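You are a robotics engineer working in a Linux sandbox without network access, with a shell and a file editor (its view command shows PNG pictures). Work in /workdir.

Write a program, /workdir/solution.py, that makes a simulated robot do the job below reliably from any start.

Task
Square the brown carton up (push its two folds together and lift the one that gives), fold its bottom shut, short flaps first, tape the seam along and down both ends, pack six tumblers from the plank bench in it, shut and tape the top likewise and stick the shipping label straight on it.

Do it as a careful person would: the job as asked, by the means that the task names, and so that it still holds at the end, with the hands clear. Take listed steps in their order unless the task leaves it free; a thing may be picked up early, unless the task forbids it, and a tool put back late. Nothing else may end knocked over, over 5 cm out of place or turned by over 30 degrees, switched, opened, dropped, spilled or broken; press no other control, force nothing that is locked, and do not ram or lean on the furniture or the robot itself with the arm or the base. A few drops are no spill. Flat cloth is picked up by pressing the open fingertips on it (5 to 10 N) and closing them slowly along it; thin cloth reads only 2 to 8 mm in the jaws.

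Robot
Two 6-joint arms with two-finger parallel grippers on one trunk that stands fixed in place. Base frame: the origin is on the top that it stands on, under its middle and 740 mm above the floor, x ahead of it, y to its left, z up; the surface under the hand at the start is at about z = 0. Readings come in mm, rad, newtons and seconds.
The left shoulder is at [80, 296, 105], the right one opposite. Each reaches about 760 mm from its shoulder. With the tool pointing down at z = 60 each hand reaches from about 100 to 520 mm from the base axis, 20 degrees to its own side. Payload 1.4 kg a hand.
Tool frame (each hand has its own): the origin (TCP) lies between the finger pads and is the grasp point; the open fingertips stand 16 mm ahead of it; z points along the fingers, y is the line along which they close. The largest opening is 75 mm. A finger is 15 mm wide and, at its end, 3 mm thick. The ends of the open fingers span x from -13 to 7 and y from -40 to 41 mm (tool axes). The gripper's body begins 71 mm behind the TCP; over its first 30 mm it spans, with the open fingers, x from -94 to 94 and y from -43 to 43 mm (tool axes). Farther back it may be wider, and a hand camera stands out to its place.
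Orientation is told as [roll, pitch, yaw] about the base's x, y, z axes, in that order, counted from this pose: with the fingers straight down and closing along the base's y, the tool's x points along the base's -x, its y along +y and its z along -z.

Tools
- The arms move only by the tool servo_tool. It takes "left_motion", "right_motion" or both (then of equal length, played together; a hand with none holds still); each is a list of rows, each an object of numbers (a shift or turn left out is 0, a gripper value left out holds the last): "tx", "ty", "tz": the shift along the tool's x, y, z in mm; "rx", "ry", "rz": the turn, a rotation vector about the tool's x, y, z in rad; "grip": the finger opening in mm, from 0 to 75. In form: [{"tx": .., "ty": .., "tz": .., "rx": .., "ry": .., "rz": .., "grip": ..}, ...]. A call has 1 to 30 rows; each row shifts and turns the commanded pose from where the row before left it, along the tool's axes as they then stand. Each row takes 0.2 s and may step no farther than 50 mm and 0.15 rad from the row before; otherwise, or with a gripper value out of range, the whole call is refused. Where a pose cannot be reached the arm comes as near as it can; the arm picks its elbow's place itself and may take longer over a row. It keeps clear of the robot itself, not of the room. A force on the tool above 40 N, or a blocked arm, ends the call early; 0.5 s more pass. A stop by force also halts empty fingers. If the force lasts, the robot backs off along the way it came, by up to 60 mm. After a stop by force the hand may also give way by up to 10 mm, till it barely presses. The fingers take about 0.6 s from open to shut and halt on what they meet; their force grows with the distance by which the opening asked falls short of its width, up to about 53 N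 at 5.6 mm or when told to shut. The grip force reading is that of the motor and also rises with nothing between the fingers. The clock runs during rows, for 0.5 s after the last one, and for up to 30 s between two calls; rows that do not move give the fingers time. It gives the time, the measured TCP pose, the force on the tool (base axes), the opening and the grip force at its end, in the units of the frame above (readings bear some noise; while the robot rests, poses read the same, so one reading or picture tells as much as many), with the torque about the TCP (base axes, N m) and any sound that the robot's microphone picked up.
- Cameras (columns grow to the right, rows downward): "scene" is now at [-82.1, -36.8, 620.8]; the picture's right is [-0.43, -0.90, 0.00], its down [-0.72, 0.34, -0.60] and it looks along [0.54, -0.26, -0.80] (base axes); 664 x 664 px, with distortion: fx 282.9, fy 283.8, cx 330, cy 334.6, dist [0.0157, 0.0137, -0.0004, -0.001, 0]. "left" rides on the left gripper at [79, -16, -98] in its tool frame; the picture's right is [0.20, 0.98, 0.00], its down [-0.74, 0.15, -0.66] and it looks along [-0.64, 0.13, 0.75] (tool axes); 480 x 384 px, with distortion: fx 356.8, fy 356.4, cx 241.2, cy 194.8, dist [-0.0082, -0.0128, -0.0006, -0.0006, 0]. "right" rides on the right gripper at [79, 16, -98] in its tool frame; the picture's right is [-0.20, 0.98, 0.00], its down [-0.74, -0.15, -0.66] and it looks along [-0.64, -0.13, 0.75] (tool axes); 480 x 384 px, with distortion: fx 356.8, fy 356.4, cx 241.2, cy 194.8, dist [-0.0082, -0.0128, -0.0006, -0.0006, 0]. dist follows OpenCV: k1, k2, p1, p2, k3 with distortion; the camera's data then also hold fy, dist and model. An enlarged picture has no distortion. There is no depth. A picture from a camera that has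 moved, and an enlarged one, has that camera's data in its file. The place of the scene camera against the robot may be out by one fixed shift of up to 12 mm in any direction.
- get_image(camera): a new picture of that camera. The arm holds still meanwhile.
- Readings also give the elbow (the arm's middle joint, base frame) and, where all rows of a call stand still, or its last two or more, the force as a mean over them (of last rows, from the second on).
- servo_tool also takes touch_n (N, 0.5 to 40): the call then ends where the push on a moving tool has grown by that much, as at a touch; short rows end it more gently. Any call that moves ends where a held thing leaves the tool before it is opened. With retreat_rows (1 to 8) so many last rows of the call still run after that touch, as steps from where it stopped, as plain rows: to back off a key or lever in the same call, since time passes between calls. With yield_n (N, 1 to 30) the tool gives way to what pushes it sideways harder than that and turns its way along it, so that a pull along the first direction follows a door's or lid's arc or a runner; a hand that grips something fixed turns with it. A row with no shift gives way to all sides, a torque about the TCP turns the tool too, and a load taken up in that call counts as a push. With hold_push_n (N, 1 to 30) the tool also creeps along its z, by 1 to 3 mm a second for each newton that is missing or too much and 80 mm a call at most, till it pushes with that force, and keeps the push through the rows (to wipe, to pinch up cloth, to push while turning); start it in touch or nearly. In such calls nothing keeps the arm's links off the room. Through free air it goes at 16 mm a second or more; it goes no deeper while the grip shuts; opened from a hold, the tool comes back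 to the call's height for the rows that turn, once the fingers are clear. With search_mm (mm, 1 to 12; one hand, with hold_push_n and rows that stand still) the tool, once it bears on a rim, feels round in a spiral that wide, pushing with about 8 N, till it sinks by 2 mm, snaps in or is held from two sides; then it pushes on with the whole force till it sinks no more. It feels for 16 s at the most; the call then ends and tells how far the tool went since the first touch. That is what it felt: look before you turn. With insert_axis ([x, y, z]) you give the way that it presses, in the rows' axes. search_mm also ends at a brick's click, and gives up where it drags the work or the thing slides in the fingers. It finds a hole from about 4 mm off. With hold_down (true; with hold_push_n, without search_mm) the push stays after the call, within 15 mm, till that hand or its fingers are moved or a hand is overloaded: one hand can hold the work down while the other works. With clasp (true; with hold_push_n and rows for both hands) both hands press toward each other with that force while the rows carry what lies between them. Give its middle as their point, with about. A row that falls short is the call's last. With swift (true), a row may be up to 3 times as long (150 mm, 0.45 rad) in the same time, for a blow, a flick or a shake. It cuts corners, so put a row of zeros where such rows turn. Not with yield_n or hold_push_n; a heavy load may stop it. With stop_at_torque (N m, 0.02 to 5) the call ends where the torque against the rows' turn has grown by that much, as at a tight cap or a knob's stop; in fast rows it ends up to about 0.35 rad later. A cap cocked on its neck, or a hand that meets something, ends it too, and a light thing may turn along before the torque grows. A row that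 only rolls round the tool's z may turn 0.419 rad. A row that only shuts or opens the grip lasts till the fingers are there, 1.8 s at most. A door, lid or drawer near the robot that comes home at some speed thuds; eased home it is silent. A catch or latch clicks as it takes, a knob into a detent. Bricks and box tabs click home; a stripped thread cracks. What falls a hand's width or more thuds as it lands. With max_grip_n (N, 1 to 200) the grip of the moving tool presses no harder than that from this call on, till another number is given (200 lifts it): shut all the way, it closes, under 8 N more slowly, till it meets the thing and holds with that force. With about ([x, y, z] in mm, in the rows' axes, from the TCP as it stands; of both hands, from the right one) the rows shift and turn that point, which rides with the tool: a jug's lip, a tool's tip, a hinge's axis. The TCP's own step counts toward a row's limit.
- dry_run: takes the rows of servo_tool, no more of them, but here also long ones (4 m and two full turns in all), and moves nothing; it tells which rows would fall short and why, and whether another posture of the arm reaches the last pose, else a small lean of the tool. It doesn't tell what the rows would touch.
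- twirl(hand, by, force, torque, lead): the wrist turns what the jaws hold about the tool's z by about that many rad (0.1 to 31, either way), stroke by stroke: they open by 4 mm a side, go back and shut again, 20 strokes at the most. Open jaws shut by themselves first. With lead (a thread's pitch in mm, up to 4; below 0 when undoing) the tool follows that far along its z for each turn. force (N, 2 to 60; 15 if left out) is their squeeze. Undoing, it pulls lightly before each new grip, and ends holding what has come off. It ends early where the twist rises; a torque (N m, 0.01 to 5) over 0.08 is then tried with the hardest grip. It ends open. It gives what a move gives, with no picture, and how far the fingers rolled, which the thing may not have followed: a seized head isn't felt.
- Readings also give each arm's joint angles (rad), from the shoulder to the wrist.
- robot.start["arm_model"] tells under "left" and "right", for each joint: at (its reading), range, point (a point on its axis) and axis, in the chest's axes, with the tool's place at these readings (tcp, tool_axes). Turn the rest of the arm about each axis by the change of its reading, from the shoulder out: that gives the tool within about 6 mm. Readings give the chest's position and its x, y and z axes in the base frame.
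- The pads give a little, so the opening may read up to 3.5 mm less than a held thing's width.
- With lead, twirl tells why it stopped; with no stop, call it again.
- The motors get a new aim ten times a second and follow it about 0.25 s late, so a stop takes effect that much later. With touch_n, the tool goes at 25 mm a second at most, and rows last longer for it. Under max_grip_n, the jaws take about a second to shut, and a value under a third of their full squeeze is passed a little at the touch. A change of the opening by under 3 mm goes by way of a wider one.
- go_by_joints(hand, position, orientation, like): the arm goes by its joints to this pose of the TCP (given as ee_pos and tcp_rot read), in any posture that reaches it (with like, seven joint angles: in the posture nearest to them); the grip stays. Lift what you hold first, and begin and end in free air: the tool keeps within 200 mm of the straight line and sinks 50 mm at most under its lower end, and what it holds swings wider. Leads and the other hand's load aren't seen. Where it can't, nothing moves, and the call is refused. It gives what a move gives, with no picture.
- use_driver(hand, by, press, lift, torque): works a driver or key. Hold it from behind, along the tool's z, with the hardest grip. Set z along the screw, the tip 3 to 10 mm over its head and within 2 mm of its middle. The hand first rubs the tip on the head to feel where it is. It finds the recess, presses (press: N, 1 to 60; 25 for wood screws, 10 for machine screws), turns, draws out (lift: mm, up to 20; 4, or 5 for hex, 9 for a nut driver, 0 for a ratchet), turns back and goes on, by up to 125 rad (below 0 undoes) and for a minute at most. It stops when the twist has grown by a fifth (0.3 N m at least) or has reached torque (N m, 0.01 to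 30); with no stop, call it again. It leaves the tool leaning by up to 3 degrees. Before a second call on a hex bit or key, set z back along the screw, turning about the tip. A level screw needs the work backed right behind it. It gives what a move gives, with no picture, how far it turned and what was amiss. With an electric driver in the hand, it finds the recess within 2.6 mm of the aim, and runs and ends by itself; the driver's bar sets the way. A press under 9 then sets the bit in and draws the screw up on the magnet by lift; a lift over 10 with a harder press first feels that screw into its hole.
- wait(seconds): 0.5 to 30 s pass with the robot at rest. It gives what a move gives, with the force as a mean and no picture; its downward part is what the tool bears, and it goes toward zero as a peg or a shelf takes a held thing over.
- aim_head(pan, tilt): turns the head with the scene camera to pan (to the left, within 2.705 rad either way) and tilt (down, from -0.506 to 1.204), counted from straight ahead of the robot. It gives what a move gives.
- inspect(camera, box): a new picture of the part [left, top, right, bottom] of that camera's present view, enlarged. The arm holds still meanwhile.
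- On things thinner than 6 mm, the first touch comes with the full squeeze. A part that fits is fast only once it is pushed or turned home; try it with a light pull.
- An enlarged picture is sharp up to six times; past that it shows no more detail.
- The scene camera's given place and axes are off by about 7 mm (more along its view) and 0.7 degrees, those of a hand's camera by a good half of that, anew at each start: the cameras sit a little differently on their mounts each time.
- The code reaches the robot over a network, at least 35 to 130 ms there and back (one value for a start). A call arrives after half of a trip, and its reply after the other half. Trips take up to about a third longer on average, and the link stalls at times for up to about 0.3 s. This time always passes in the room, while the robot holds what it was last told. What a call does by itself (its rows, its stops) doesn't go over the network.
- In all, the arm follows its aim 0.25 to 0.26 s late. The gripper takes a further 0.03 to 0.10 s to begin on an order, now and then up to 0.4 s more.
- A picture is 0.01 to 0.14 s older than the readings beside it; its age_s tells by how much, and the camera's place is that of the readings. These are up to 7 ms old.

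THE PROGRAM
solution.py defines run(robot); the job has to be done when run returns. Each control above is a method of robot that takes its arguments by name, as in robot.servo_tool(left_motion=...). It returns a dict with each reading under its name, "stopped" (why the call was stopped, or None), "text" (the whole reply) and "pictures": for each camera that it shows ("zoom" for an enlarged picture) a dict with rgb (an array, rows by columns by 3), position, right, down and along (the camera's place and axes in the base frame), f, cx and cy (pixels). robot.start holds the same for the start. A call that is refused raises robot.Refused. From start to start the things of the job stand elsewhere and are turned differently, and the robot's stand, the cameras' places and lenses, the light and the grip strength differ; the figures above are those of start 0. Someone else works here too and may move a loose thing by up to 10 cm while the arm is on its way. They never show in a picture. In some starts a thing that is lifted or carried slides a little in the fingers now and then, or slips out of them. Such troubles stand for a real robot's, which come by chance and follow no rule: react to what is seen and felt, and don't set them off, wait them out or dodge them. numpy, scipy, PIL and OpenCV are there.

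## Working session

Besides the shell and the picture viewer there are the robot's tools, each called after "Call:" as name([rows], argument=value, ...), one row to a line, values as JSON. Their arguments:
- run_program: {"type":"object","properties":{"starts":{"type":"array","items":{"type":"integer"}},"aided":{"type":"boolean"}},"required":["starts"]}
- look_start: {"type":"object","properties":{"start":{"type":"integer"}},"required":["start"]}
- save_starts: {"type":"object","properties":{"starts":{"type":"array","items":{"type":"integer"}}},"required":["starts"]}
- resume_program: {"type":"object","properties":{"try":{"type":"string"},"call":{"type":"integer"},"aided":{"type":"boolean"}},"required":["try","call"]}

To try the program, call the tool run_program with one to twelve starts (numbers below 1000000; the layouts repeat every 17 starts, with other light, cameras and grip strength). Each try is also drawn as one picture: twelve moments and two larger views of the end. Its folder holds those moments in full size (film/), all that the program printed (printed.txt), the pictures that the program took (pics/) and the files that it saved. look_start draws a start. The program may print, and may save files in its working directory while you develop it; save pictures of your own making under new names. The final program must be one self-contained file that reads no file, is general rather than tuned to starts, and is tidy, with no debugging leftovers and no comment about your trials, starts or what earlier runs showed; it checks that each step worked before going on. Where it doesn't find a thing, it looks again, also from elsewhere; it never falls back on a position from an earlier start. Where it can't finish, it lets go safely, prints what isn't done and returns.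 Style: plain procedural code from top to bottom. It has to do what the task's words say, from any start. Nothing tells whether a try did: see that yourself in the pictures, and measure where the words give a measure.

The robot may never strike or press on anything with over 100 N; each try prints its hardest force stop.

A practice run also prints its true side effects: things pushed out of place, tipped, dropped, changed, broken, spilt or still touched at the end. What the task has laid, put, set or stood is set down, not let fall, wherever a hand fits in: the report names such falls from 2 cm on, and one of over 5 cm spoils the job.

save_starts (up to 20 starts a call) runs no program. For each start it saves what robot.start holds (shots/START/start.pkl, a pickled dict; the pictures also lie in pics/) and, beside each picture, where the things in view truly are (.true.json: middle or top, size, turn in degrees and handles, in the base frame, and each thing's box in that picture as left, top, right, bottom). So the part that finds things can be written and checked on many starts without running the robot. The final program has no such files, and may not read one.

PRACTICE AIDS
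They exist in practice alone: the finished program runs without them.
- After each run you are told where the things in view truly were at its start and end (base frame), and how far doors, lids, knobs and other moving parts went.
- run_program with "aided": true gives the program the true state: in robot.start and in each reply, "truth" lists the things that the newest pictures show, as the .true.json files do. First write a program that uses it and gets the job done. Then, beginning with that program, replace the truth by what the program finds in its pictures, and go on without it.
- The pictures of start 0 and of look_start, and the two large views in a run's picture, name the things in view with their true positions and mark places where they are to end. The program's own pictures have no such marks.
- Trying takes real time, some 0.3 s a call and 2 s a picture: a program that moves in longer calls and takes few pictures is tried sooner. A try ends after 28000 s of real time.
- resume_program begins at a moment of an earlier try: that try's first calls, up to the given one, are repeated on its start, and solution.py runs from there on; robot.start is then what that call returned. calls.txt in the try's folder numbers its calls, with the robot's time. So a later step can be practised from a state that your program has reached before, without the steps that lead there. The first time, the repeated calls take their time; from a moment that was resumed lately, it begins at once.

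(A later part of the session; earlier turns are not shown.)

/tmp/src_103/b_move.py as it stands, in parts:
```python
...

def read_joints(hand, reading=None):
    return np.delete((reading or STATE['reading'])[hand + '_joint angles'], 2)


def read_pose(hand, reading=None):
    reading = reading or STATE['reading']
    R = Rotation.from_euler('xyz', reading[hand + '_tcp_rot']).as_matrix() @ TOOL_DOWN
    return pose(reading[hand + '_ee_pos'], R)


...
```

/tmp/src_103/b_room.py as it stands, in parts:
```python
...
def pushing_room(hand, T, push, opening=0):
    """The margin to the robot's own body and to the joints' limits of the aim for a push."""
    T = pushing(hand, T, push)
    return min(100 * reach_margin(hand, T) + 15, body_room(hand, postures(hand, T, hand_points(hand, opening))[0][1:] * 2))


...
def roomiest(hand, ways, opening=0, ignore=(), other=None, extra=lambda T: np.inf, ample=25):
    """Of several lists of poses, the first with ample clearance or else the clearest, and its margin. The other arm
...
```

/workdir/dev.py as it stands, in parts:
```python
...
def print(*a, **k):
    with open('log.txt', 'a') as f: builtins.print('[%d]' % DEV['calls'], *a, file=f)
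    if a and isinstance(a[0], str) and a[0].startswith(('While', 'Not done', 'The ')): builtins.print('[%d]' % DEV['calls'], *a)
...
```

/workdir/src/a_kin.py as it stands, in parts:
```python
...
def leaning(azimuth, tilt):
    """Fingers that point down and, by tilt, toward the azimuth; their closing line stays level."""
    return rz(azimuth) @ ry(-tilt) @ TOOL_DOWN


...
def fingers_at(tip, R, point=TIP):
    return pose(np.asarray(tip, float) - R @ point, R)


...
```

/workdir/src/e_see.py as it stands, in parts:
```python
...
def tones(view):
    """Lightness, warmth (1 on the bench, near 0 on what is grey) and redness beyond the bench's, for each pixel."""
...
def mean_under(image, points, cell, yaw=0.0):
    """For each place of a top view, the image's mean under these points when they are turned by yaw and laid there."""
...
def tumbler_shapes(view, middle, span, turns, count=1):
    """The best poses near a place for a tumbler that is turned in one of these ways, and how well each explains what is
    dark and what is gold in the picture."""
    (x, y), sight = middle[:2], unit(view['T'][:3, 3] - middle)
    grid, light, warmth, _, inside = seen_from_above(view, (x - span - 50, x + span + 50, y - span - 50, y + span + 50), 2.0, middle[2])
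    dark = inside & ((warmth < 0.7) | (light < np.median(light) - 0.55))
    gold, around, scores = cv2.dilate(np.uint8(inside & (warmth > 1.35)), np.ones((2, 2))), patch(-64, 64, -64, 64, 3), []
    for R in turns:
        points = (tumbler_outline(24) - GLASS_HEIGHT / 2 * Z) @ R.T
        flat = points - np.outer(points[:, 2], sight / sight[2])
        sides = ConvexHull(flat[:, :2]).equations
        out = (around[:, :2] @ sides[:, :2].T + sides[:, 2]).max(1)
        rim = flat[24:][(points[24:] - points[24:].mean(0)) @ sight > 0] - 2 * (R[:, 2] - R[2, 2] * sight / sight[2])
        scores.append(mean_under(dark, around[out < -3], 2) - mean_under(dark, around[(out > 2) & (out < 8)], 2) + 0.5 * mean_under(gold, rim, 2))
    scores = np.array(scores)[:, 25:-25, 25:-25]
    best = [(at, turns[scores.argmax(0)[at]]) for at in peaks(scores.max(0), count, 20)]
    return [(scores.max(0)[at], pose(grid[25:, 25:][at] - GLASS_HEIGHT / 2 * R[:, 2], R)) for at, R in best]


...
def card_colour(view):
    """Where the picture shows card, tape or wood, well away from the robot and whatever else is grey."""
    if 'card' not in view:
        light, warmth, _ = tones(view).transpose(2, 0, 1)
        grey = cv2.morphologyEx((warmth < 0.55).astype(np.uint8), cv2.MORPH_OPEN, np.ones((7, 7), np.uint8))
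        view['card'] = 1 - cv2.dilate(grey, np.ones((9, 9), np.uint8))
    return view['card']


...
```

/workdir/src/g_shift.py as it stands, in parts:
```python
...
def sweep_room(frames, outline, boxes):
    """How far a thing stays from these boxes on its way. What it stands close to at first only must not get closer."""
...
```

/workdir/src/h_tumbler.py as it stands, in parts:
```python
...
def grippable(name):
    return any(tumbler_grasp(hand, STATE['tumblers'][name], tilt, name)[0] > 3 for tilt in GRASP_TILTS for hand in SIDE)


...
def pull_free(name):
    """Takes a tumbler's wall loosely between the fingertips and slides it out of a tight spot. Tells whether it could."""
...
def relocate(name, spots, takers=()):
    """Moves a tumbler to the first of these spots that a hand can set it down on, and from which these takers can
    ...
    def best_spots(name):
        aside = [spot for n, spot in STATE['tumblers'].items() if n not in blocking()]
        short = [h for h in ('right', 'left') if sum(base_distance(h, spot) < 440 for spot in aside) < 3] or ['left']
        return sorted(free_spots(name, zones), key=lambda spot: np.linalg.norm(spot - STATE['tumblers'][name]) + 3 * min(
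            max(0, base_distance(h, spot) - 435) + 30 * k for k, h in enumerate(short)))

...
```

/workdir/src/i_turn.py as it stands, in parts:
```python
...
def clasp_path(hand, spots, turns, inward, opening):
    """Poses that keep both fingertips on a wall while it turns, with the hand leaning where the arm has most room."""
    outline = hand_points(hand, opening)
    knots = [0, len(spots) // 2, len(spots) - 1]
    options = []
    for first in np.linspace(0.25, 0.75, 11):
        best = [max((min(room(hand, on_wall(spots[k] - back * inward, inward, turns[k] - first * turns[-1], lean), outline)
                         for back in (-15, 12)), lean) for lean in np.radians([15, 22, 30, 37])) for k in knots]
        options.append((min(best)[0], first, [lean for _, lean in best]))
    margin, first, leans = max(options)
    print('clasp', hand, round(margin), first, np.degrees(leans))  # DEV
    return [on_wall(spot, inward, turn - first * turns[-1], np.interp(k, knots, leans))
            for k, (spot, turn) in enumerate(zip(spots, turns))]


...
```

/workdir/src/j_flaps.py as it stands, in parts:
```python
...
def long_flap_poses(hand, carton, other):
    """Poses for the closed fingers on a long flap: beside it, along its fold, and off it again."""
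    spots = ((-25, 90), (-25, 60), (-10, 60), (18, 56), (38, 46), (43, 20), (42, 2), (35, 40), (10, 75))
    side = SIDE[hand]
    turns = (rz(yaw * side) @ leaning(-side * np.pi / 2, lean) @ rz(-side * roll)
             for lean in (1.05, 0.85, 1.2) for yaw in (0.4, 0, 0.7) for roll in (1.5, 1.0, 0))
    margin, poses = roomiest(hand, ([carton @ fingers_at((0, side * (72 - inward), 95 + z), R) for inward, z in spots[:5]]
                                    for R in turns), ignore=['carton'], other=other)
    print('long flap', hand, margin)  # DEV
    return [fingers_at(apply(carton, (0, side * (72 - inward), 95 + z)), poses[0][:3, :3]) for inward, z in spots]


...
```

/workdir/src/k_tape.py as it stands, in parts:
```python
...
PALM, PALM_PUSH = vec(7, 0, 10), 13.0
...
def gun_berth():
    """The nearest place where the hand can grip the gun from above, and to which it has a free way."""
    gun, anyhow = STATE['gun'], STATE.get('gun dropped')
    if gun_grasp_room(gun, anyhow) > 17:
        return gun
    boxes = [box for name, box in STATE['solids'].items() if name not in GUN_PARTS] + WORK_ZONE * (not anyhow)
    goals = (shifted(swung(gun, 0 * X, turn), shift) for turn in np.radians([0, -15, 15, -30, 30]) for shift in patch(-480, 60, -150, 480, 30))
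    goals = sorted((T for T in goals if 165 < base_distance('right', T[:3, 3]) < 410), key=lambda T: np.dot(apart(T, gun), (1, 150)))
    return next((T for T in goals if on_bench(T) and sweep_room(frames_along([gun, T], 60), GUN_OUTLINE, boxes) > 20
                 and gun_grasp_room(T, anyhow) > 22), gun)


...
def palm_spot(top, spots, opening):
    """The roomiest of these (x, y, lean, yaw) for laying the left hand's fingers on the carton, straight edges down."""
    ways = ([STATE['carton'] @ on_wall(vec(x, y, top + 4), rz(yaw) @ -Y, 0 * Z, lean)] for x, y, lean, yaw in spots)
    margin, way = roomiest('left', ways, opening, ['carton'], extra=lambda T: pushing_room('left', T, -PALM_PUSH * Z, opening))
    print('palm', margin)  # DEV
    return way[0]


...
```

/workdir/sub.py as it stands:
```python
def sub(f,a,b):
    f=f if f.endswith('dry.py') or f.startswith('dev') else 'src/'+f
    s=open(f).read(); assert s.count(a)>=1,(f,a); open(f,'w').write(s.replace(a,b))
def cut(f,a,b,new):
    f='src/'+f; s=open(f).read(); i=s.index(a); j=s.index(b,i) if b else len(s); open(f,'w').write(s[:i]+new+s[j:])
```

```bash
cd /workdir && cat > t.py <<'E'
from sub import sub, cut
cut('b_move.py','def read_joints','def read_pose','')
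sub('e_see.py',"""        light, warmth, _ = tones(view).transpose(2, 0, 1)
        grey = cv2.morphologyEx((warmth < 0.55)""","""        grey = cv2.morphologyEx((tones(view)[..., 1] < 0.55)""")
sub('i_turn.py',"""    margin, first, leans = max(options)
    print('clasp', hand, round(margin), first, np.degrees(leans))  # DEV
""","""    _, first, leans = max(options)
""")
sub('j_flaps.py',"""    margin, poses = roomiest(hand, ([carton @ fingers_at((0, side * (72 - inward), 95 + z), R) for inward, z in spots[:5]]
                                    for R in turns), ignore=['carton'], other=other)
    print('long flap', hand, margin)  # DEV
""","""    poses = roomiest(hand, ([carton @ fingers_at((0, side * (72 - inward), 95 + z), R) for inward, z in spots[:5]]
                            for R in turns), ignore=['carton'], other=other)[1]
""")
sub('k_tape.py',"""    margin, way = roomiest('left', ways, opening, ['carton'], extra=lambda T: pushing_room('left', T, -PALM_PUSH * Z, opening))
    print('palm', margin)  # DEV
    return way[0]
""","""    return roomiest('left', ways, opening, ['carton'], extra=lambda T: pushing_room('left', T, -PALM_PUSH * Z, opening))[1][0]
""")
sub('e_see.py',"mean_under(dark, around[(out > 2) & (out < 8)], 2) + 0.5 * mean_under(gold, rim, 2))","mean_under(dark, around[(out > 2) & (out < 8)], 2)\n                      + 0.5 * mean_under(gold, rim, 2))")
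E
python3 t.py; cat src/g_shift.py src/h_tumbler.py
```

```text
# ---------------------------------------------------------------- shifting things over the bench

BENCH_FRICTION, DRAG_TIP = 0.38, vec(6, 0, 16)
ASKEW = 5  # the open carton is clasped that far off its middle, so that the squeeze holds it open
FAR_CLASP = ((0, 16, 45, 75), 1.1)
WORK_ZONE = [solid(np.eye(4), (30, far), across, (0, 250)) for far, across in ((358, (-55, 30)), (335, (-130, 130)), (315, (-300, 320)))]
FEEDER_GRIPS = {'left': 0, 'right': 66}  # the aims of two hands that press hard overlap, so they must interlock
FEEDER_OUTLINE = np.vstack([pieces_of(loop(rectangle(-26, 92, -60, 60, -40)))[:, 0], rectangle(-50, 0, -38, 38, 0)])


def frames_along(stations, spacing):
    frames = [stations[0]]
    for A, B in zip(stations, stations[1:]):
        count = max(1, int(np.ceil(max(np.divide(apart(A, B), (spacing, spacing / 200))))))
        frames += [between(A, B, (k + 1) / count) for k in range(count)]
    return frames


def sweep_room(frames, outline, boxes):
    """How far a thing stays from these boxes on its way. What it stands close to at first only must not get closer."""
    margin = np.inf
    for box in boxes:
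        distances = [solid_distance(apply(T, outline), box).min() for T in frames]
        margin = min(margin, min(distances) + max(0, 22 - distances[0]))
    return margin


def drag_poses(frames, spots):
    """The roomiest way for both right fingertips to stay on one of these spots of the flat carton while it passes the
    frames. They turn a little farther, since the carton's turn trails theirs."""
    def ways():
        for spot, turn in itertools.product(np.array(spots), np.radians([0, 30, -30, 60, -60, 90, -90])):
            outward = [bearing(apply(T, spot)) - yaw_of(T) for T in (frames[0], frames[-1])]
            azimuth = outward[0] + wrap(outward[1] - outward[0]) / 2 + turn
            beyond = frames[-1] @ pose(spot, rz(np.clip(wrap(yaw_of(frames[-1]) - yaw_of(frames[0])), -0.13, 0.13))) @ pose(-spot)
            tilted = ((T @ fingers_at(spot, leaning(azimuth, tilt), DRAG_TIP) for tilt in np.arange(0, 1.11, 0.05))
                      for T in frames[:-1] + [beyond])
            way = [next((T for T in poses if reach_margin('right', T) > 0.07), None) for poses in map(list, tilted)]
            if all(T is not None for T in way):
                yield [raised('right', way[0], 50), *way, raised('right', way[-1], 50)]

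    return roomiest('right', ways(), 75, ['carton'], ample=18)


def rocked(T, angle, point):
    """The pose turned about a point of the tool, so that the finger on the side of its y rises."""
    return fingers_at(apply(T, point), turn_matrix(angle * unit(np.cross(T[:3, 1], Z))) @ T[:3, :3], point)


def drag(way):
    """Presses the open right fingertips on the flat carton and takes it along. It turns only under both, so each feels
    for it first; its height is felt anew for each stretch."""
    travel({'right': 75}, right=way[0])
    confirm_carton()
    levels = [feel_down('right', rocked(way[1], -0.1 * s, DRAG_TIP + 37.5 * s * Y), DRAG_TIP + 37.5 * s * Y) for s in (1, -1)]
    print('   tips', np.round(levels, 1))  # DEV
    way = [rocked(T, np.clip((levels[0] - levels[1]) / 75, -0.1, 0.1), DRAG_TIP) for T in way]
    move(step=10, right=[shifted(way[1], 10 * Z), pushing('right', way[1], -7 * Z, DRAG_TIP)])
    for first in range(1, len(way) - 2, 3):
        stretch = way[first:min(first + 4, len(way) - 1)]
        start, end = apply(stretch[0], DRAG_TIP), apply(stretch[-1], DRAG_TIP)
        level = np.clip(apply(where('right'), DRAG_TIP)[2] - start[2], -10, 10) * Z
        force = BENCH_FRICTION * 13 * unit(end - start + 1e-6) - 12 * Z
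        move(step=12, right=[pushing('right', shifted(T, level), force, DRAG_TIP) for T in stretch])
        print('   drag', level[2].round(), (apply(where('right'), DRAG_TIP) - end).round())  # DEV
    here = where('right')
    move(step=8, right=[pushing('right', here, -7 * Z, DRAG_TIP), raised('right', here, 15), raised('right', here, 50)])


def carry_poses(hand, start, goal, spot, opening, ignore, steepest=0.75):
    """Poses for clasping a spot of the wall on the hand's side, from one place to another."""
    def at(frame, out, lean):
        return frame @ on_wall(spot + SIDE[hand] * out * Y, -SIDE[hand] * Y, 0 * Z, lean)

    return roomiest(hand, ([raised(hand, at(start, 25, lean), up), at(start, 14, lean), at(start, 0, lean),
                            at(goal, 0, lean), at(goal, 16, lean), raised(hand, at(goal, 25, lean), 70)]
                           for up in (70, 35) for lean in (0.65, 0.5, 0.75, 0.35, 0.95, 1.1) if lean <= steepest), opening, ignore, ample=14)


def carry(poses, start, goal, grips, squeeze, pull, lift, confirm):
    """Clasps a thing between both hands and takes it from one place to another."""
    def clasped(hand, k, frame, up, force):
        return pushing(hand, shifted(poses[hand][k], up * Z), force - squeeze * SIDE[hand] * frame[:3, 1])

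    force = pull * unit(goal[:3, 3] - start[:3, 3] + 1e-6)
    travel(grips, **{h: poses[h][0] for h in SIDE})
    confirm()
    move(step=20, **{h: poses[h][1] for h in SIDE})
    ways = {h: [poses[h][2], clasped(h, 2, start, 0, 0), clasped(h, 2, start, lift, force),
                clasped(h, 3, goal, lift, force), clasped(h, 3, goal, 0, 0), poses[h][3], poses[h][4]] for h in SIDE}
    move(step=8, unbroken=squeeze > 10, **ways)
    move(step=20, **{h: poses[h][5] for h in SIDE})


def carton_clasp(goal, aheads=(0,), steepest=0.75):
    """Where the carton is clasped to take it to the goal, one of these distances ahead of its middle: the margin, each
    hand's poses, and the two frames."""
    start, shape = STATE['carton'], STATE['shape']
    crosswise = abs(start[1, 0]) > 0.8
    turn = place(0, 0, -90 * np.sign(start[1, 0]) if crosswise else 0)
    across = (104 if crosswise else 74) * Y - ASKEW * ((shape is TUBE) * Z + (shape is STANDING) * X)
    options = []
    for ahead in aheads:
        spot = vec(min(ahead, 45 if crosswise else 75), 0, max(55, shape['height']))
        plans = {h: carry_poses(h, start @ turn, goal @ turn, spot + SIDE[h] * across, 45, ['carton'], steepest) for h in SIDE}
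        options.append((min(plan[0] for plan in plans.values()), {h: plans[h][1] for h in SIDE}, start @ turn, goal @ turn))
        if options[-1][0] > 5:
            break
    return max(options, key=lambda option: option[0])


def carrying_room(goal, clasp=()):
    """The least margin of the hands and of the upright carton on its way to the goal."""
    outline = pieces_of(loop(rectangle(-104, 104, -74, 74, 40)))[:, 0]
    boxes = [box for name, box in STATE['solids'].items() if name != 'carton']
    return min(carton_clasp(goal, *clasp)[0] + 8, sweep_room(frames_along([STATE['carton'], goal], 50), outline, boxes))


def bring_carton(goal, within=8.0):
    """Carries the carton to the goal unless it stands close enough to it. Where the hands have no room at its middle, they
    slide it by its far end."""
    for tried in range(4):
        distance, angle = apart(STATE['carton'], goal)
        if max(distance, 130 * angle) < within * (1, 1, 2, 2.5)[tried]:
            return
        clasp, lift = carton_clasp(goal, (0, 8, 16) if STATE['shape'] is TUBE else (0,)), 8
        if clasp[0] < -15 and 'lie' not in STATE['shape']:
            clasp, lift = carton_clasp(goal, *FAR_CLASP), 0
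        print('carry', round(distance), round(np.degrees(angle)), 'lift', lift, 'margin', round(clasp[0]))  # DEV
        if clasp[0] < -20 or tried == 3:
            raise Trouble('the carton cannot be brought to its place')
        loaded = len(STATE['packed']) / 6
        carry(*clasp[1:], dict.fromkeys(SIDE, 45), 5 + 3 * loaded, loaded, lift, confirm_carton)
        see_carton((goal, STATE['shape']))


def feeder_clasp(goal, ignore=()):
    start, end = (T @ pose((41, 0, -LABEL_HEIGHT)) for T in (STATE['label'], goal))
    plans = {h: carry_poses(h, start, end, vec(0, 60 * SIDE[h], 35), FEEDER_GRIPS[h], ['feeder', 'label', *ignore], 1.1) for h in SIDE}
    return min(plan[0] for plan in plans.values()), {h: plans[h][1] for h in SIDE}, start, end


def feeder_berth():
    """The nearest place for the feeder outside the work zone."""
    label, best = STATE['label'], (-np.inf, None)
    boxes = [STATE['solids'][name] for name in ('wall', 'leaflet', 'gun')]
    for shift in sorted([0 * Z, *level_grid(-10, 200, -200, 200, 10).reshape(-1, 3)], key=np.linalg.norm):
        goal = shifted(label, shift)
        if min(solid_distance(apply(goal, FEEDER_OUTLINE), zone).min() for zone in WORK_ZONE) > (8 if shift.any() else -3):
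            if not shift.any():
                return label
            margin = sweep_room(frames_along([label, goal], 30), FEEDER_OUTLINE, boxes)
            margin = min(margin, feeder_clasp(goal, STATE['tumblers'])[0] if margin > best[0] else margin)
            best = max(best, (margin, goal), key=lambda option: option[0])
            if margin > 12:
                break
    print('berth', best[0], best[1][:2, 3] - label[:2, 3])  # DEV
    if best[0] < 0:
        raise Trouble('there is no place to slide the label feeder to')
    return best[1]


def slide_feeder(goal, confirm):
    margin, poses, start, end = feeder_clasp(goal)
    print('slide feeder', margin)  # DEV
    if margin < -5:
        raise Trouble('the hands have no room beside the label feeder')
    carry(poses, start, end, FEEDER_GRIPS, 15, 7, 0, confirm)
    note_label(goal)
    park('left', 'right')


# ---------------------------------------------------------------- tumblers

GLASS_GRIP = 49.0
GRASP_TILTS = (0, 0.3, 0.5, 0.7)
ROW_Y, WELL = 39.0, (120, 155, 185, 215, 245)
# holds on a fallen tumbler, in its own frame: those from which it can be turned upright, and those for moving it only
LYING = pose(R=ry(-1.48))
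RIGHTING = [LYING @ pose((42, 0, 6), leaning(turn, tilt)) for turn, tilt in ((np.pi, 0.9), (0, -0.6), (np.pi, 0.72))]
ACROSS = [LYING @ pose((along, 0, up), leaning(turn, tilt)) for along, up in ((42, 6), (42, 12), (18, 4), (18, 11))
          for tilt in (0, 0.35, 0.7, -0.35) for turn in (np.pi, 0)]
LENGTHWISE = [LYING @ pose((28, 0, 6), leaning(turn, tilt)) for tilt in (0.35, 0.1, 0.6, -0.3, 0.85, -0.55) for turn in (np.pi / 2, -np.pi / 2)]


def from_under_label(spot):
    """The shift that takes a tumbler at that spot out from under the label, which overhangs its feeder."""
    shifts = (far * rz(heading)[:, 0] for far in (0, 6, 12, 18, 100) for heading in np.arange(12) * np.pi / 6)
    return next(shift for shift in shifts if solid_distance(vec(*spot[:2], 5) + shift, STATE['solids']['label']) > 32)


def tumbler_grasp(hand, spot, tilt, name):
    """The roomiest pose with that tilt for holding a tumbler at a spot on the bench, and its margin. A hand that has
    missed there twice doesn't try again."""
    if missed_by(spot).count(hand) > 1 or np.linalg.norm(from_under_label(spot)) > 20:
        return -np.inf, None
    grasps = (pose((*spot[:2], GLASS_GRIP), leaning(bearing(spot, hand) + turn, tilt))
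              for turn in np.radians([0, 20, -20, 40, -40, 60, -60, 80, -80, 100, -100]))
    margin, way = roomiest(hand, ([T, raised(hand, T, 25), raised(hand, T, 65)] for T in grasps
                                  if reach_margin(hand, shifted(T, 12 * Z)) > 0.05), 68, [name], ample=14)
    return margin, way and way[0]


def grippable(name):
    return any(tumbler_grasp(hand, STATE['tumblers'][name], tilt, name)[0] > 3 for tilt in GRASP_TILTS for hand in SIDE)


def confirm_tumbler(hand, spot):
    """How far off its spot the hand's camera sees the tumbler under it. A place that surprises has to show in two
    pictures. Seen at a flat angle, a rim that seems nearer or farther is rather higher or lower."""
    (x, y), expected = spot[:2], 0 * Z
    for _ in range(2):
        view = look(hand)
        rims = tumblers_in(view, (x - 18, x + 18, y - 18, y + 18), hidden=5)
        off = min((vec(*(rim - (x, y)), 0) for score, rim in rims if score > 0.45), default=1e3 * X, key=np.linalg.norm)
        sight = unit(vec(x, y, GLASS_HEIGHT) - view['T'][:3, 3])
        off = off - sight * (off @ sight) * np.clip((0.75 + sight[2]) / 0.3, 0, 0.9)
        print('take', hand, spot[:2].round(), off.round(1), sight[2].round(2))  # DEV
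        if np.linalg.norm(off - expected) < 4 and np.linalg.norm(off) < 15:
            return off
        expected = off
    STATE['misses'].append((hand, spot))
    raise Trouble('a tumbler is not where it was')


def grip_tumbler(hand, name, grasp, frame, rest):
    """Grips the tumbler that has that pose, and lifts it. With the hand at rest, it would stand on the bench."""
    move(step=15, **{hand: [raised(hand, grasp, 30), grasp]})
    if not 36 < set_grip(hand, 0, max_grip_n=15) - 10 * abs(grasp[:3, 1] @ frame[:3, 2]) < 54:
        STATE['misses'].append((hand, frame[:3, 3]))
        set_grip(hand, 68)
        raise Trouble('the fingers have missed a tumbler')
    forget_tumbler(name)
    STATE['holding'][hand] = (name, rest, rest[2, 3] + (inverse(frame) @ where(hand))[2, 3] - (inverse(frame) @ grasp)[2, 3])
    STATE['held'][hand] = apply(inverse(grasp) @ frame, tumbler_outline(6))
    out = shifted(grasp, from_under_label(frame[:3, 3]))
    move(step=20, **{hand: [raised(hand, out, up) for up in (6, 30, 65)]})


def take_tumbler(hand, name, grasp):
    travel({hand: 68}, **{hand: raised(hand, grasp, 65)})
    move(step=20, **{hand: raised(hand, grasp, 40)})
    off = confirm_tumbler(hand, grasp[:3, 3])
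    grip_tumbler(hand, name, shifted(grasp, off), pose(grasp[:3, 3] * [1, 1, 0] + off), shifted(grasp, off * [1, 1, 0]))


def let_go(hand, opening):
    del STATE['holding'][hand]
    STATE['held'][hand], STATE['load'][hand] = np.zeros((0, 3)), (0, None)
    set_grip(hand, opening)


def put_tumbler(hand, spot):
    name, _, height = STATE['holding'][hand]
    spot = shifted(spot, (height - spot[2, 3]) * Z)
    travel(**{hand: raised(hand, spot, 65)})
    move(step=15, **{hand: [raised(hand, spot, 30), raised(hand, spot, 8), shifted(spot, -3 * Z)]})
    here = where(hand)
    let_go(hand, 68 if gap(hand) < 52 else 75)
    note_tumbler(name, here[:3, 3])
    move(step=20, **{hand: [raised(hand, spot, 30), raised(hand, spot, 65)]})


def free_spots(name, zones):
    """Places on the bench where a tumbler would stand clear of the zones and of everything else."""
    grid, free = (a[::4, ::4] for a in STATE['wood'])
    spots = grid[(free > 40) & (grid[..., 0] > 100) & (grid[..., 0] < 560) & (np.abs(grid[..., 1]) < 520)]
    zones = zones + [solid(SITE, (-125, 125), (-95, 95), (0, 100))] * (STATE['shape'] is UPRIGHT)
    for margin, box in [(35, zone) for zone in zones] + [(58, box) for n, box in STATE['solids'].items() if n != name]:
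        spots = spots[solid_distance(spots + 10 * Z, box) > margin]
    return spots


def pull_free(name):
    """Takes a tumbler's wall loosely between the fingertips and slides it out of a tight spot. Tells whether it could."""
    spot, boxes = STATE['tumblers'][name], [box for other, box in STATE['solids'].items() if other != name]
    headings, turns = np.radians(np.arange(0, 360, 30)), (np.pi / 2, -np.pi / 2)
    for tilt, far, heading, hand, turn in itertools.product((0, 0.35, 0.7), (40, 70), headings, SIDE, turns):
        shift = far * rz(heading)[:, 0]
        fork = fingers_at(spot + 22 * unit(shift) + (56 - 6 * tilt) * Z, leaning(heading + turn, tilt), vec(-5, 0, 8 * tilt))
        way = [raised(hand, fork, 60), shifted(fork, 20 * Z), fork, shifted(fork, shift), shifted(fork, shift + 20 * Z)]
        if (roomiest(hand, [way], 20, [name])[0] > 4 and sweep_room(frames_along([pose(spot), pose(spot + shift)], 20), tumbler_outline(12), boxes) > 12
                and max(tumbler_grasp(hand, spot + shift, tilt, name)[0] for tilt in GRASP_TILTS[:2]) > 10):
            print('pull free', hand, spot, shift)  # DEV
            park(OTHER[hand])
            travel({hand: 68}, **{hand: way[0]})
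            fix = confirm_tumbler(hand, spot)
            way = [shifted(T, fix) for T in way]
            set_grip(hand, 20, max_grip_n=200)
            move(step=10, **{hand: way[1:3]})
            set_grip(hand, 8)
            move(step=6, **{hand: way[3]})
            set_grip(hand, 18)
            move(step=10, **{hand: [way[4], raised(hand, way[4], 40)]})
            note_tumbler(name, spot + fix + shift)
            return True
    return False


def relocate(name, spots, takers=()):
    """Moves a tumbler to the first of these spots that a hand can set it down on, and from which these takers can
    grip it upright. Tells whether there was one."""
    for needed in (10, 3):
        grasps = [(h, tilt, *tumbler_grasp(h, STATE['tumblers'][name], tilt, name)) for tilt in GRASP_TILTS for h in SIDE]
        grasps = [grasp for grasp in grasps if grasp[2] > needed]
        for spot in spots if grasps else ():
            for hand, tilt, _, grasp in grasps:
                margin, there = tumbler_grasp(hand, spot, tilt, name)
                if margin > needed and all(tumbler_grasp(h, spot, 0, name)[0] > needed for h in takers):
                    print('relocate', hand, tilt, spot[:2])  # DEV
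                    park(OTHER[hand])
                    take_tumbler(hand, name, grasp)
                    put_tumbler(hand, there)
                    return True
    return False


def fallen_grasp(hand, frame, name, holds):
    """The roomiest of these holds on a fallen tumbler: the margin and the hand's pose."""
    margin, way = roomiest(hand, ([T, raised(hand, T, 30), raised(hand, T, 70)] for T in frame @ holds
                                  if reach_margin(hand, shifted(T, 10 * Z)) > 0.07), 70, [name], ample=10)
    return margin, way and way[0]


def resting_pose(hand, name, hold, upright):
    """Where the hand that holds a fallen tumbler so can stand it on the bench, or else lay it down so that a hand can."""
    frame = STATE['fallen'][name]
    spots = sorted(free_spots(name, []), key=lambda spot: abs(base_distance(hand, spot) - 400) + np.linalg.norm(spot - frame[:3, 3]) / 3)
    for spot, yaw in itertools.product(spots[:80:2] + spots[80:320:6], range(0, 360, 30)):
        there = place(*spot[:2], yaw) @ (np.eye(4) if upright else pose((-29, 0, frame[2, 3])) @ inverse(LYING))
        T = there @ hold
        if (reach_margin(hand, shifted(T, 10 * Z)) > 0.1 and roomiest(hand, [[T, raised(hand, T, 65)]], 70, [name])[0] > 9
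                and (upright or any(fallen_grasp(h, there, name, RIGHTING)[0] >= 10 for h in SIDE))):
            return T
    return None


def move_fallen(name, holds):
    """Lifts a fallen tumbler by one of these holds and sets it down at a free place. Tells whether there was room."""
    frame = STATE['fallen'][name]
    for hand in sorted(SIDE, key=missed_by(frame[:3, 3]).count):
        margin, grasp = fallen_grasp(hand, frame, name, holds)
        rest = resting_pose(hand, name, inverse(frame) @ grasp, holds is RIGHTING) if margin > 2 else None
        if rest is not None:
            print('stand up', hand, len(holds), round(margin), (inverse(LYING) @ inverse(frame) @ grasp)[:3, 2:].T.round(1).tolist())  # DEV
            park(OTHER[hand])
            travel({hand: 75 if holds is LENGTHWISE else 72}, **{hand: raised(hand, grasp, 70)})
            grip_tumbler(hand, name, grasp, frame, rest)
            put_tumbler(hand, rest)
            return True
    return False


def move_neighbour(name, within):
    """Moves the nearest standing tumbler away from a fallen one. Tells whether there was one that near."""
    middle = apply(STATE['fallen'][name], GLASS_HEIGHT / 2 * Z) * [1, 1, 0]
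    zone = solid(pose(middle), (-within, within), (-within, within), (0, 100))
    for other, spot in sorted(STATE['tumblers'].items(), key=lambda item: np.linalg.norm(item[1] - middle)):
        if np.linalg.norm(spot - middle) < within and (
                relocate(other, sorted(free_spots(other, [zone]), key=lambda there: np.linalg.norm(there - spot)))
                or not grippable(other) and pull_free(other)):
            return True
    return False


def move_carton_off(name):
    """Carries the open carton away from a tumbler that has rolled against it. Tells whether it could."""
    here, outline = STATE['carton'], apply(STATE['fallen'][name], tumbler_outline(12))
    if STATE['shape'] is UPRIGHT and solid_distance(outline, STATE['solids']['carton']).min() < 40:
        for goal in (shifted(here, s * far * Y) for far in (70, 100, 140, 180) for s in (1, -1)):
            if solid_distance(outline, solid(goal, (-104, 104), (-74, 74), (0, 100))).min() > 45 and carrying_room(goal, FAR_CLASP) > 0:
                bring_carton(goal, 20)
                return True
    return False


def gather_tumblers():
    """Finds the tumblers that are not packed yet, and stands up any that has fallen over. Where there is no room to do
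    that at once, the tumbler or what it lies against is moved first."""
    for _ in range(8):
        see_tumblers()
        if not STATE['fallen']:
            return
        STATE['one is lost'] = True
        if not any(move_fallen(name, RIGHTING) or move_fallen(name, ACROSS) or move_neighbour(name, 90)
                   or move_fallen(name, LENGTHWISE) or move_carton_off(name) or move_neighbour(name, 170)
                   for name in list(STATE['fallen'])):
            raise Trouble('no hand can stand a fallen tumbler up')
    raise Trouble('a tumbler does not stay upright')


def clear_tumblers(zones):
    """Sets the tumblers that stand in these zones aside, if possible where the hands that will pack them reach well.
    Tells whether all could be moved."""
    def blocking():
        return [n for n, spot in STATE['tumblers'].items() if min(solid_distance(spot + 10 * Z, zone) for zone in zones) < 30]

    def best_spots(name):
        aside = [spot for n, spot in STATE['tumblers'].items() if n not in blocking()]
        short = [h for h in ('right', 'left') if sum(base_distance(h, spot) < 440 for spot in aside) < 3] or ['left']
        return sorted(free_spots(name, zones), key=lambda spot: np.linalg.norm(spot - STATE['tumblers'][name]) + 3 * min(
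            max(0, base_distance(h, spot) - 435) + 30 * k for k, h in enumerate(short)))

    while names := sorted(blocking(), key=lambda n: -STATE['tumblers'][n][0]):
        if not any(relocate(name, best_spots(name)) for name in names) and not any(pull_free(name) for name in names if not grippable(name)):
            break
    park('left', 'right')
    return not names


def well_path(hand, x, y, heights):
    """Poses above one another in the open carton, tilted only as far as the wrist needs at each height."""
    path = []
    for z in heights:
        poses = [STATE['carton'] @ pose((x, y, z), leaning(-SIDE[hand] * np.pi / 2, tilt)) for tilt in np.arange(0, 0.9, 0.04)]
        path.append(next((T for T in poses if reach_margin(hand, T) > 0.05), poses[0]))
    return path


def row_end(hand):
    """The end of the hand's row where its next tumbler belongs; 0 for the middle."""
    return (1, -1, 0)[STATE['packed'].count(hand)]


def close_up_row(hand):
    """Counts the newest tumbler of the hand's row, pushes it into its corner with shut fingers and leaves the carton."""
    end, y = row_end(hand), ROW_Y * SIDE[hand]
    STATE['packed'].append(hand)
    move(step=15, **{hand: well_path(hand, 44 * end, y, (120,))})
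    if end:
        set_grip(hand, 0, max_grip_n=200)
        move(step=15, **{hand: well_path(hand, -14 * end, y, (120, 56))})
        steer(hand, well_path(hand, 46 * end, y, (56,))[0], within=3, step=6, axes=(1, 1, 0))
        print('   shoved', tip_in(STATE['carton'], hand).round())  # DEV
    move(step=20, **{hand: well_path(hand, 25 * end, y, (70,) * abs(end) + WELL)})
    park(hand)
    see_carton()


def pack_tumbler(hand):
    """Sets the held tumbler down in the hand's own row: the first two on the short flaps, whence they go into the
    corners, the third between them."""
    end = row_end(hand)
    seat = (9 if end else 5) + STATE['holding'][hand][2]
    path = well_path(hand, 44 * end, ROW_Y * SIDE[hand], (*WELL[::-1], seat + 10, seat - 3))
    confirm_carton()
    travel(**{hand: path[0]})
    width = gap(hand)
    move(step=15, **{hand: path[1:]})
    above = where(hand)[2, 3] - seat
    print('   packed', hand, tip_in(STATE['carton'], hand, (0, 0, 0)).round(), round(above), gap(hand))  # DEV
    if above > 12 or gap(hand) < width - 3:
        move(step=15, **{hand: path[4::-1]})
        raise Trouble('a tumbler does not go down to the floor of the carton')
    let_go(hand, 56)
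    close_up_row(hand)


def pack_next():
    """Packs one tumbler, or else moves one to where a hand whose row isn't full can grip it upright."""
    hands = [h for h in ('right', 'left') if STATE['packed'].count(h) < 3]
    options = [(base_distance(OTHER[h], spot), h, name, *tumbler_grasp(h, spot, 0, name))
               for h in hands for name, spot in STATE['tumblers'].items()]
    options = [option for option in options if option[3] > 5]
    if options:
        _, hand, name, _, grasp = max(options, key=lambda option: option[0])
        park(OTHER[hand])
        take_tumbler(hand, name, grasp)
        pack_tumbler(hand)
    elif not any(relocate(name, sorted(free_spots(name, []), key=lambda s: np.linalg.norm(s - spot)
                                       + 5 * max(0, base_distance(hands[0], s) - 430)), hands[:1])
                 for name, spot in list(STATE['tumblers'].items())):
        if not any(pull_free(name) for name in list(STATE['tumblers']) if not grippable(name)):
            raise Trouble('no hand can get at a tumbler')
```

```bash
cd /workdir && cat > t.py <<'E'
from sub import sub, cut
sub('g_shift.py',"if lean <= steepest), opening, ignore, ample=14)","if lean <= steepest),\n                    opening, ignore, ample=14)")
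sub('h_tumbler.py',"leaning(turn, tilt)) for tilt in (0.35, 0.1, 0.6, -0.3, 0.85, -0.55) for turn","leaning(turn, tilt)) for tilt in (0.35, 0.1, 0.6, -0.3, 0.85, -0.55)\n              for turn")
sub('h_tumbler.py',"[name])[0] > 4 and sweep_room(","[name])[0] > 4\n                and sweep_room(")
sub('h_tumbler.py',"""        if not any(relocate(name, best_spots(name)) for name in names) and not any(pull_free(name) for name in names if not grippable(name)):""",
"""        if not (any(relocate(name, best_spots(name)) for name in names)
                or any(pull_free(name) for name in names if not grippable(name))):""")
sub('k_tape.py',"for turn in np.radians([0, -15, 15, -30, 30]) for shift in patch","for turn in np.radians([0, -15, 15, -30, 30])\n             for shift in patch")
E
python3 t.py; python3 build.py final && python3 lint.py && cp -r src /tmp/src_105
```

```text
long lines 0 False
```

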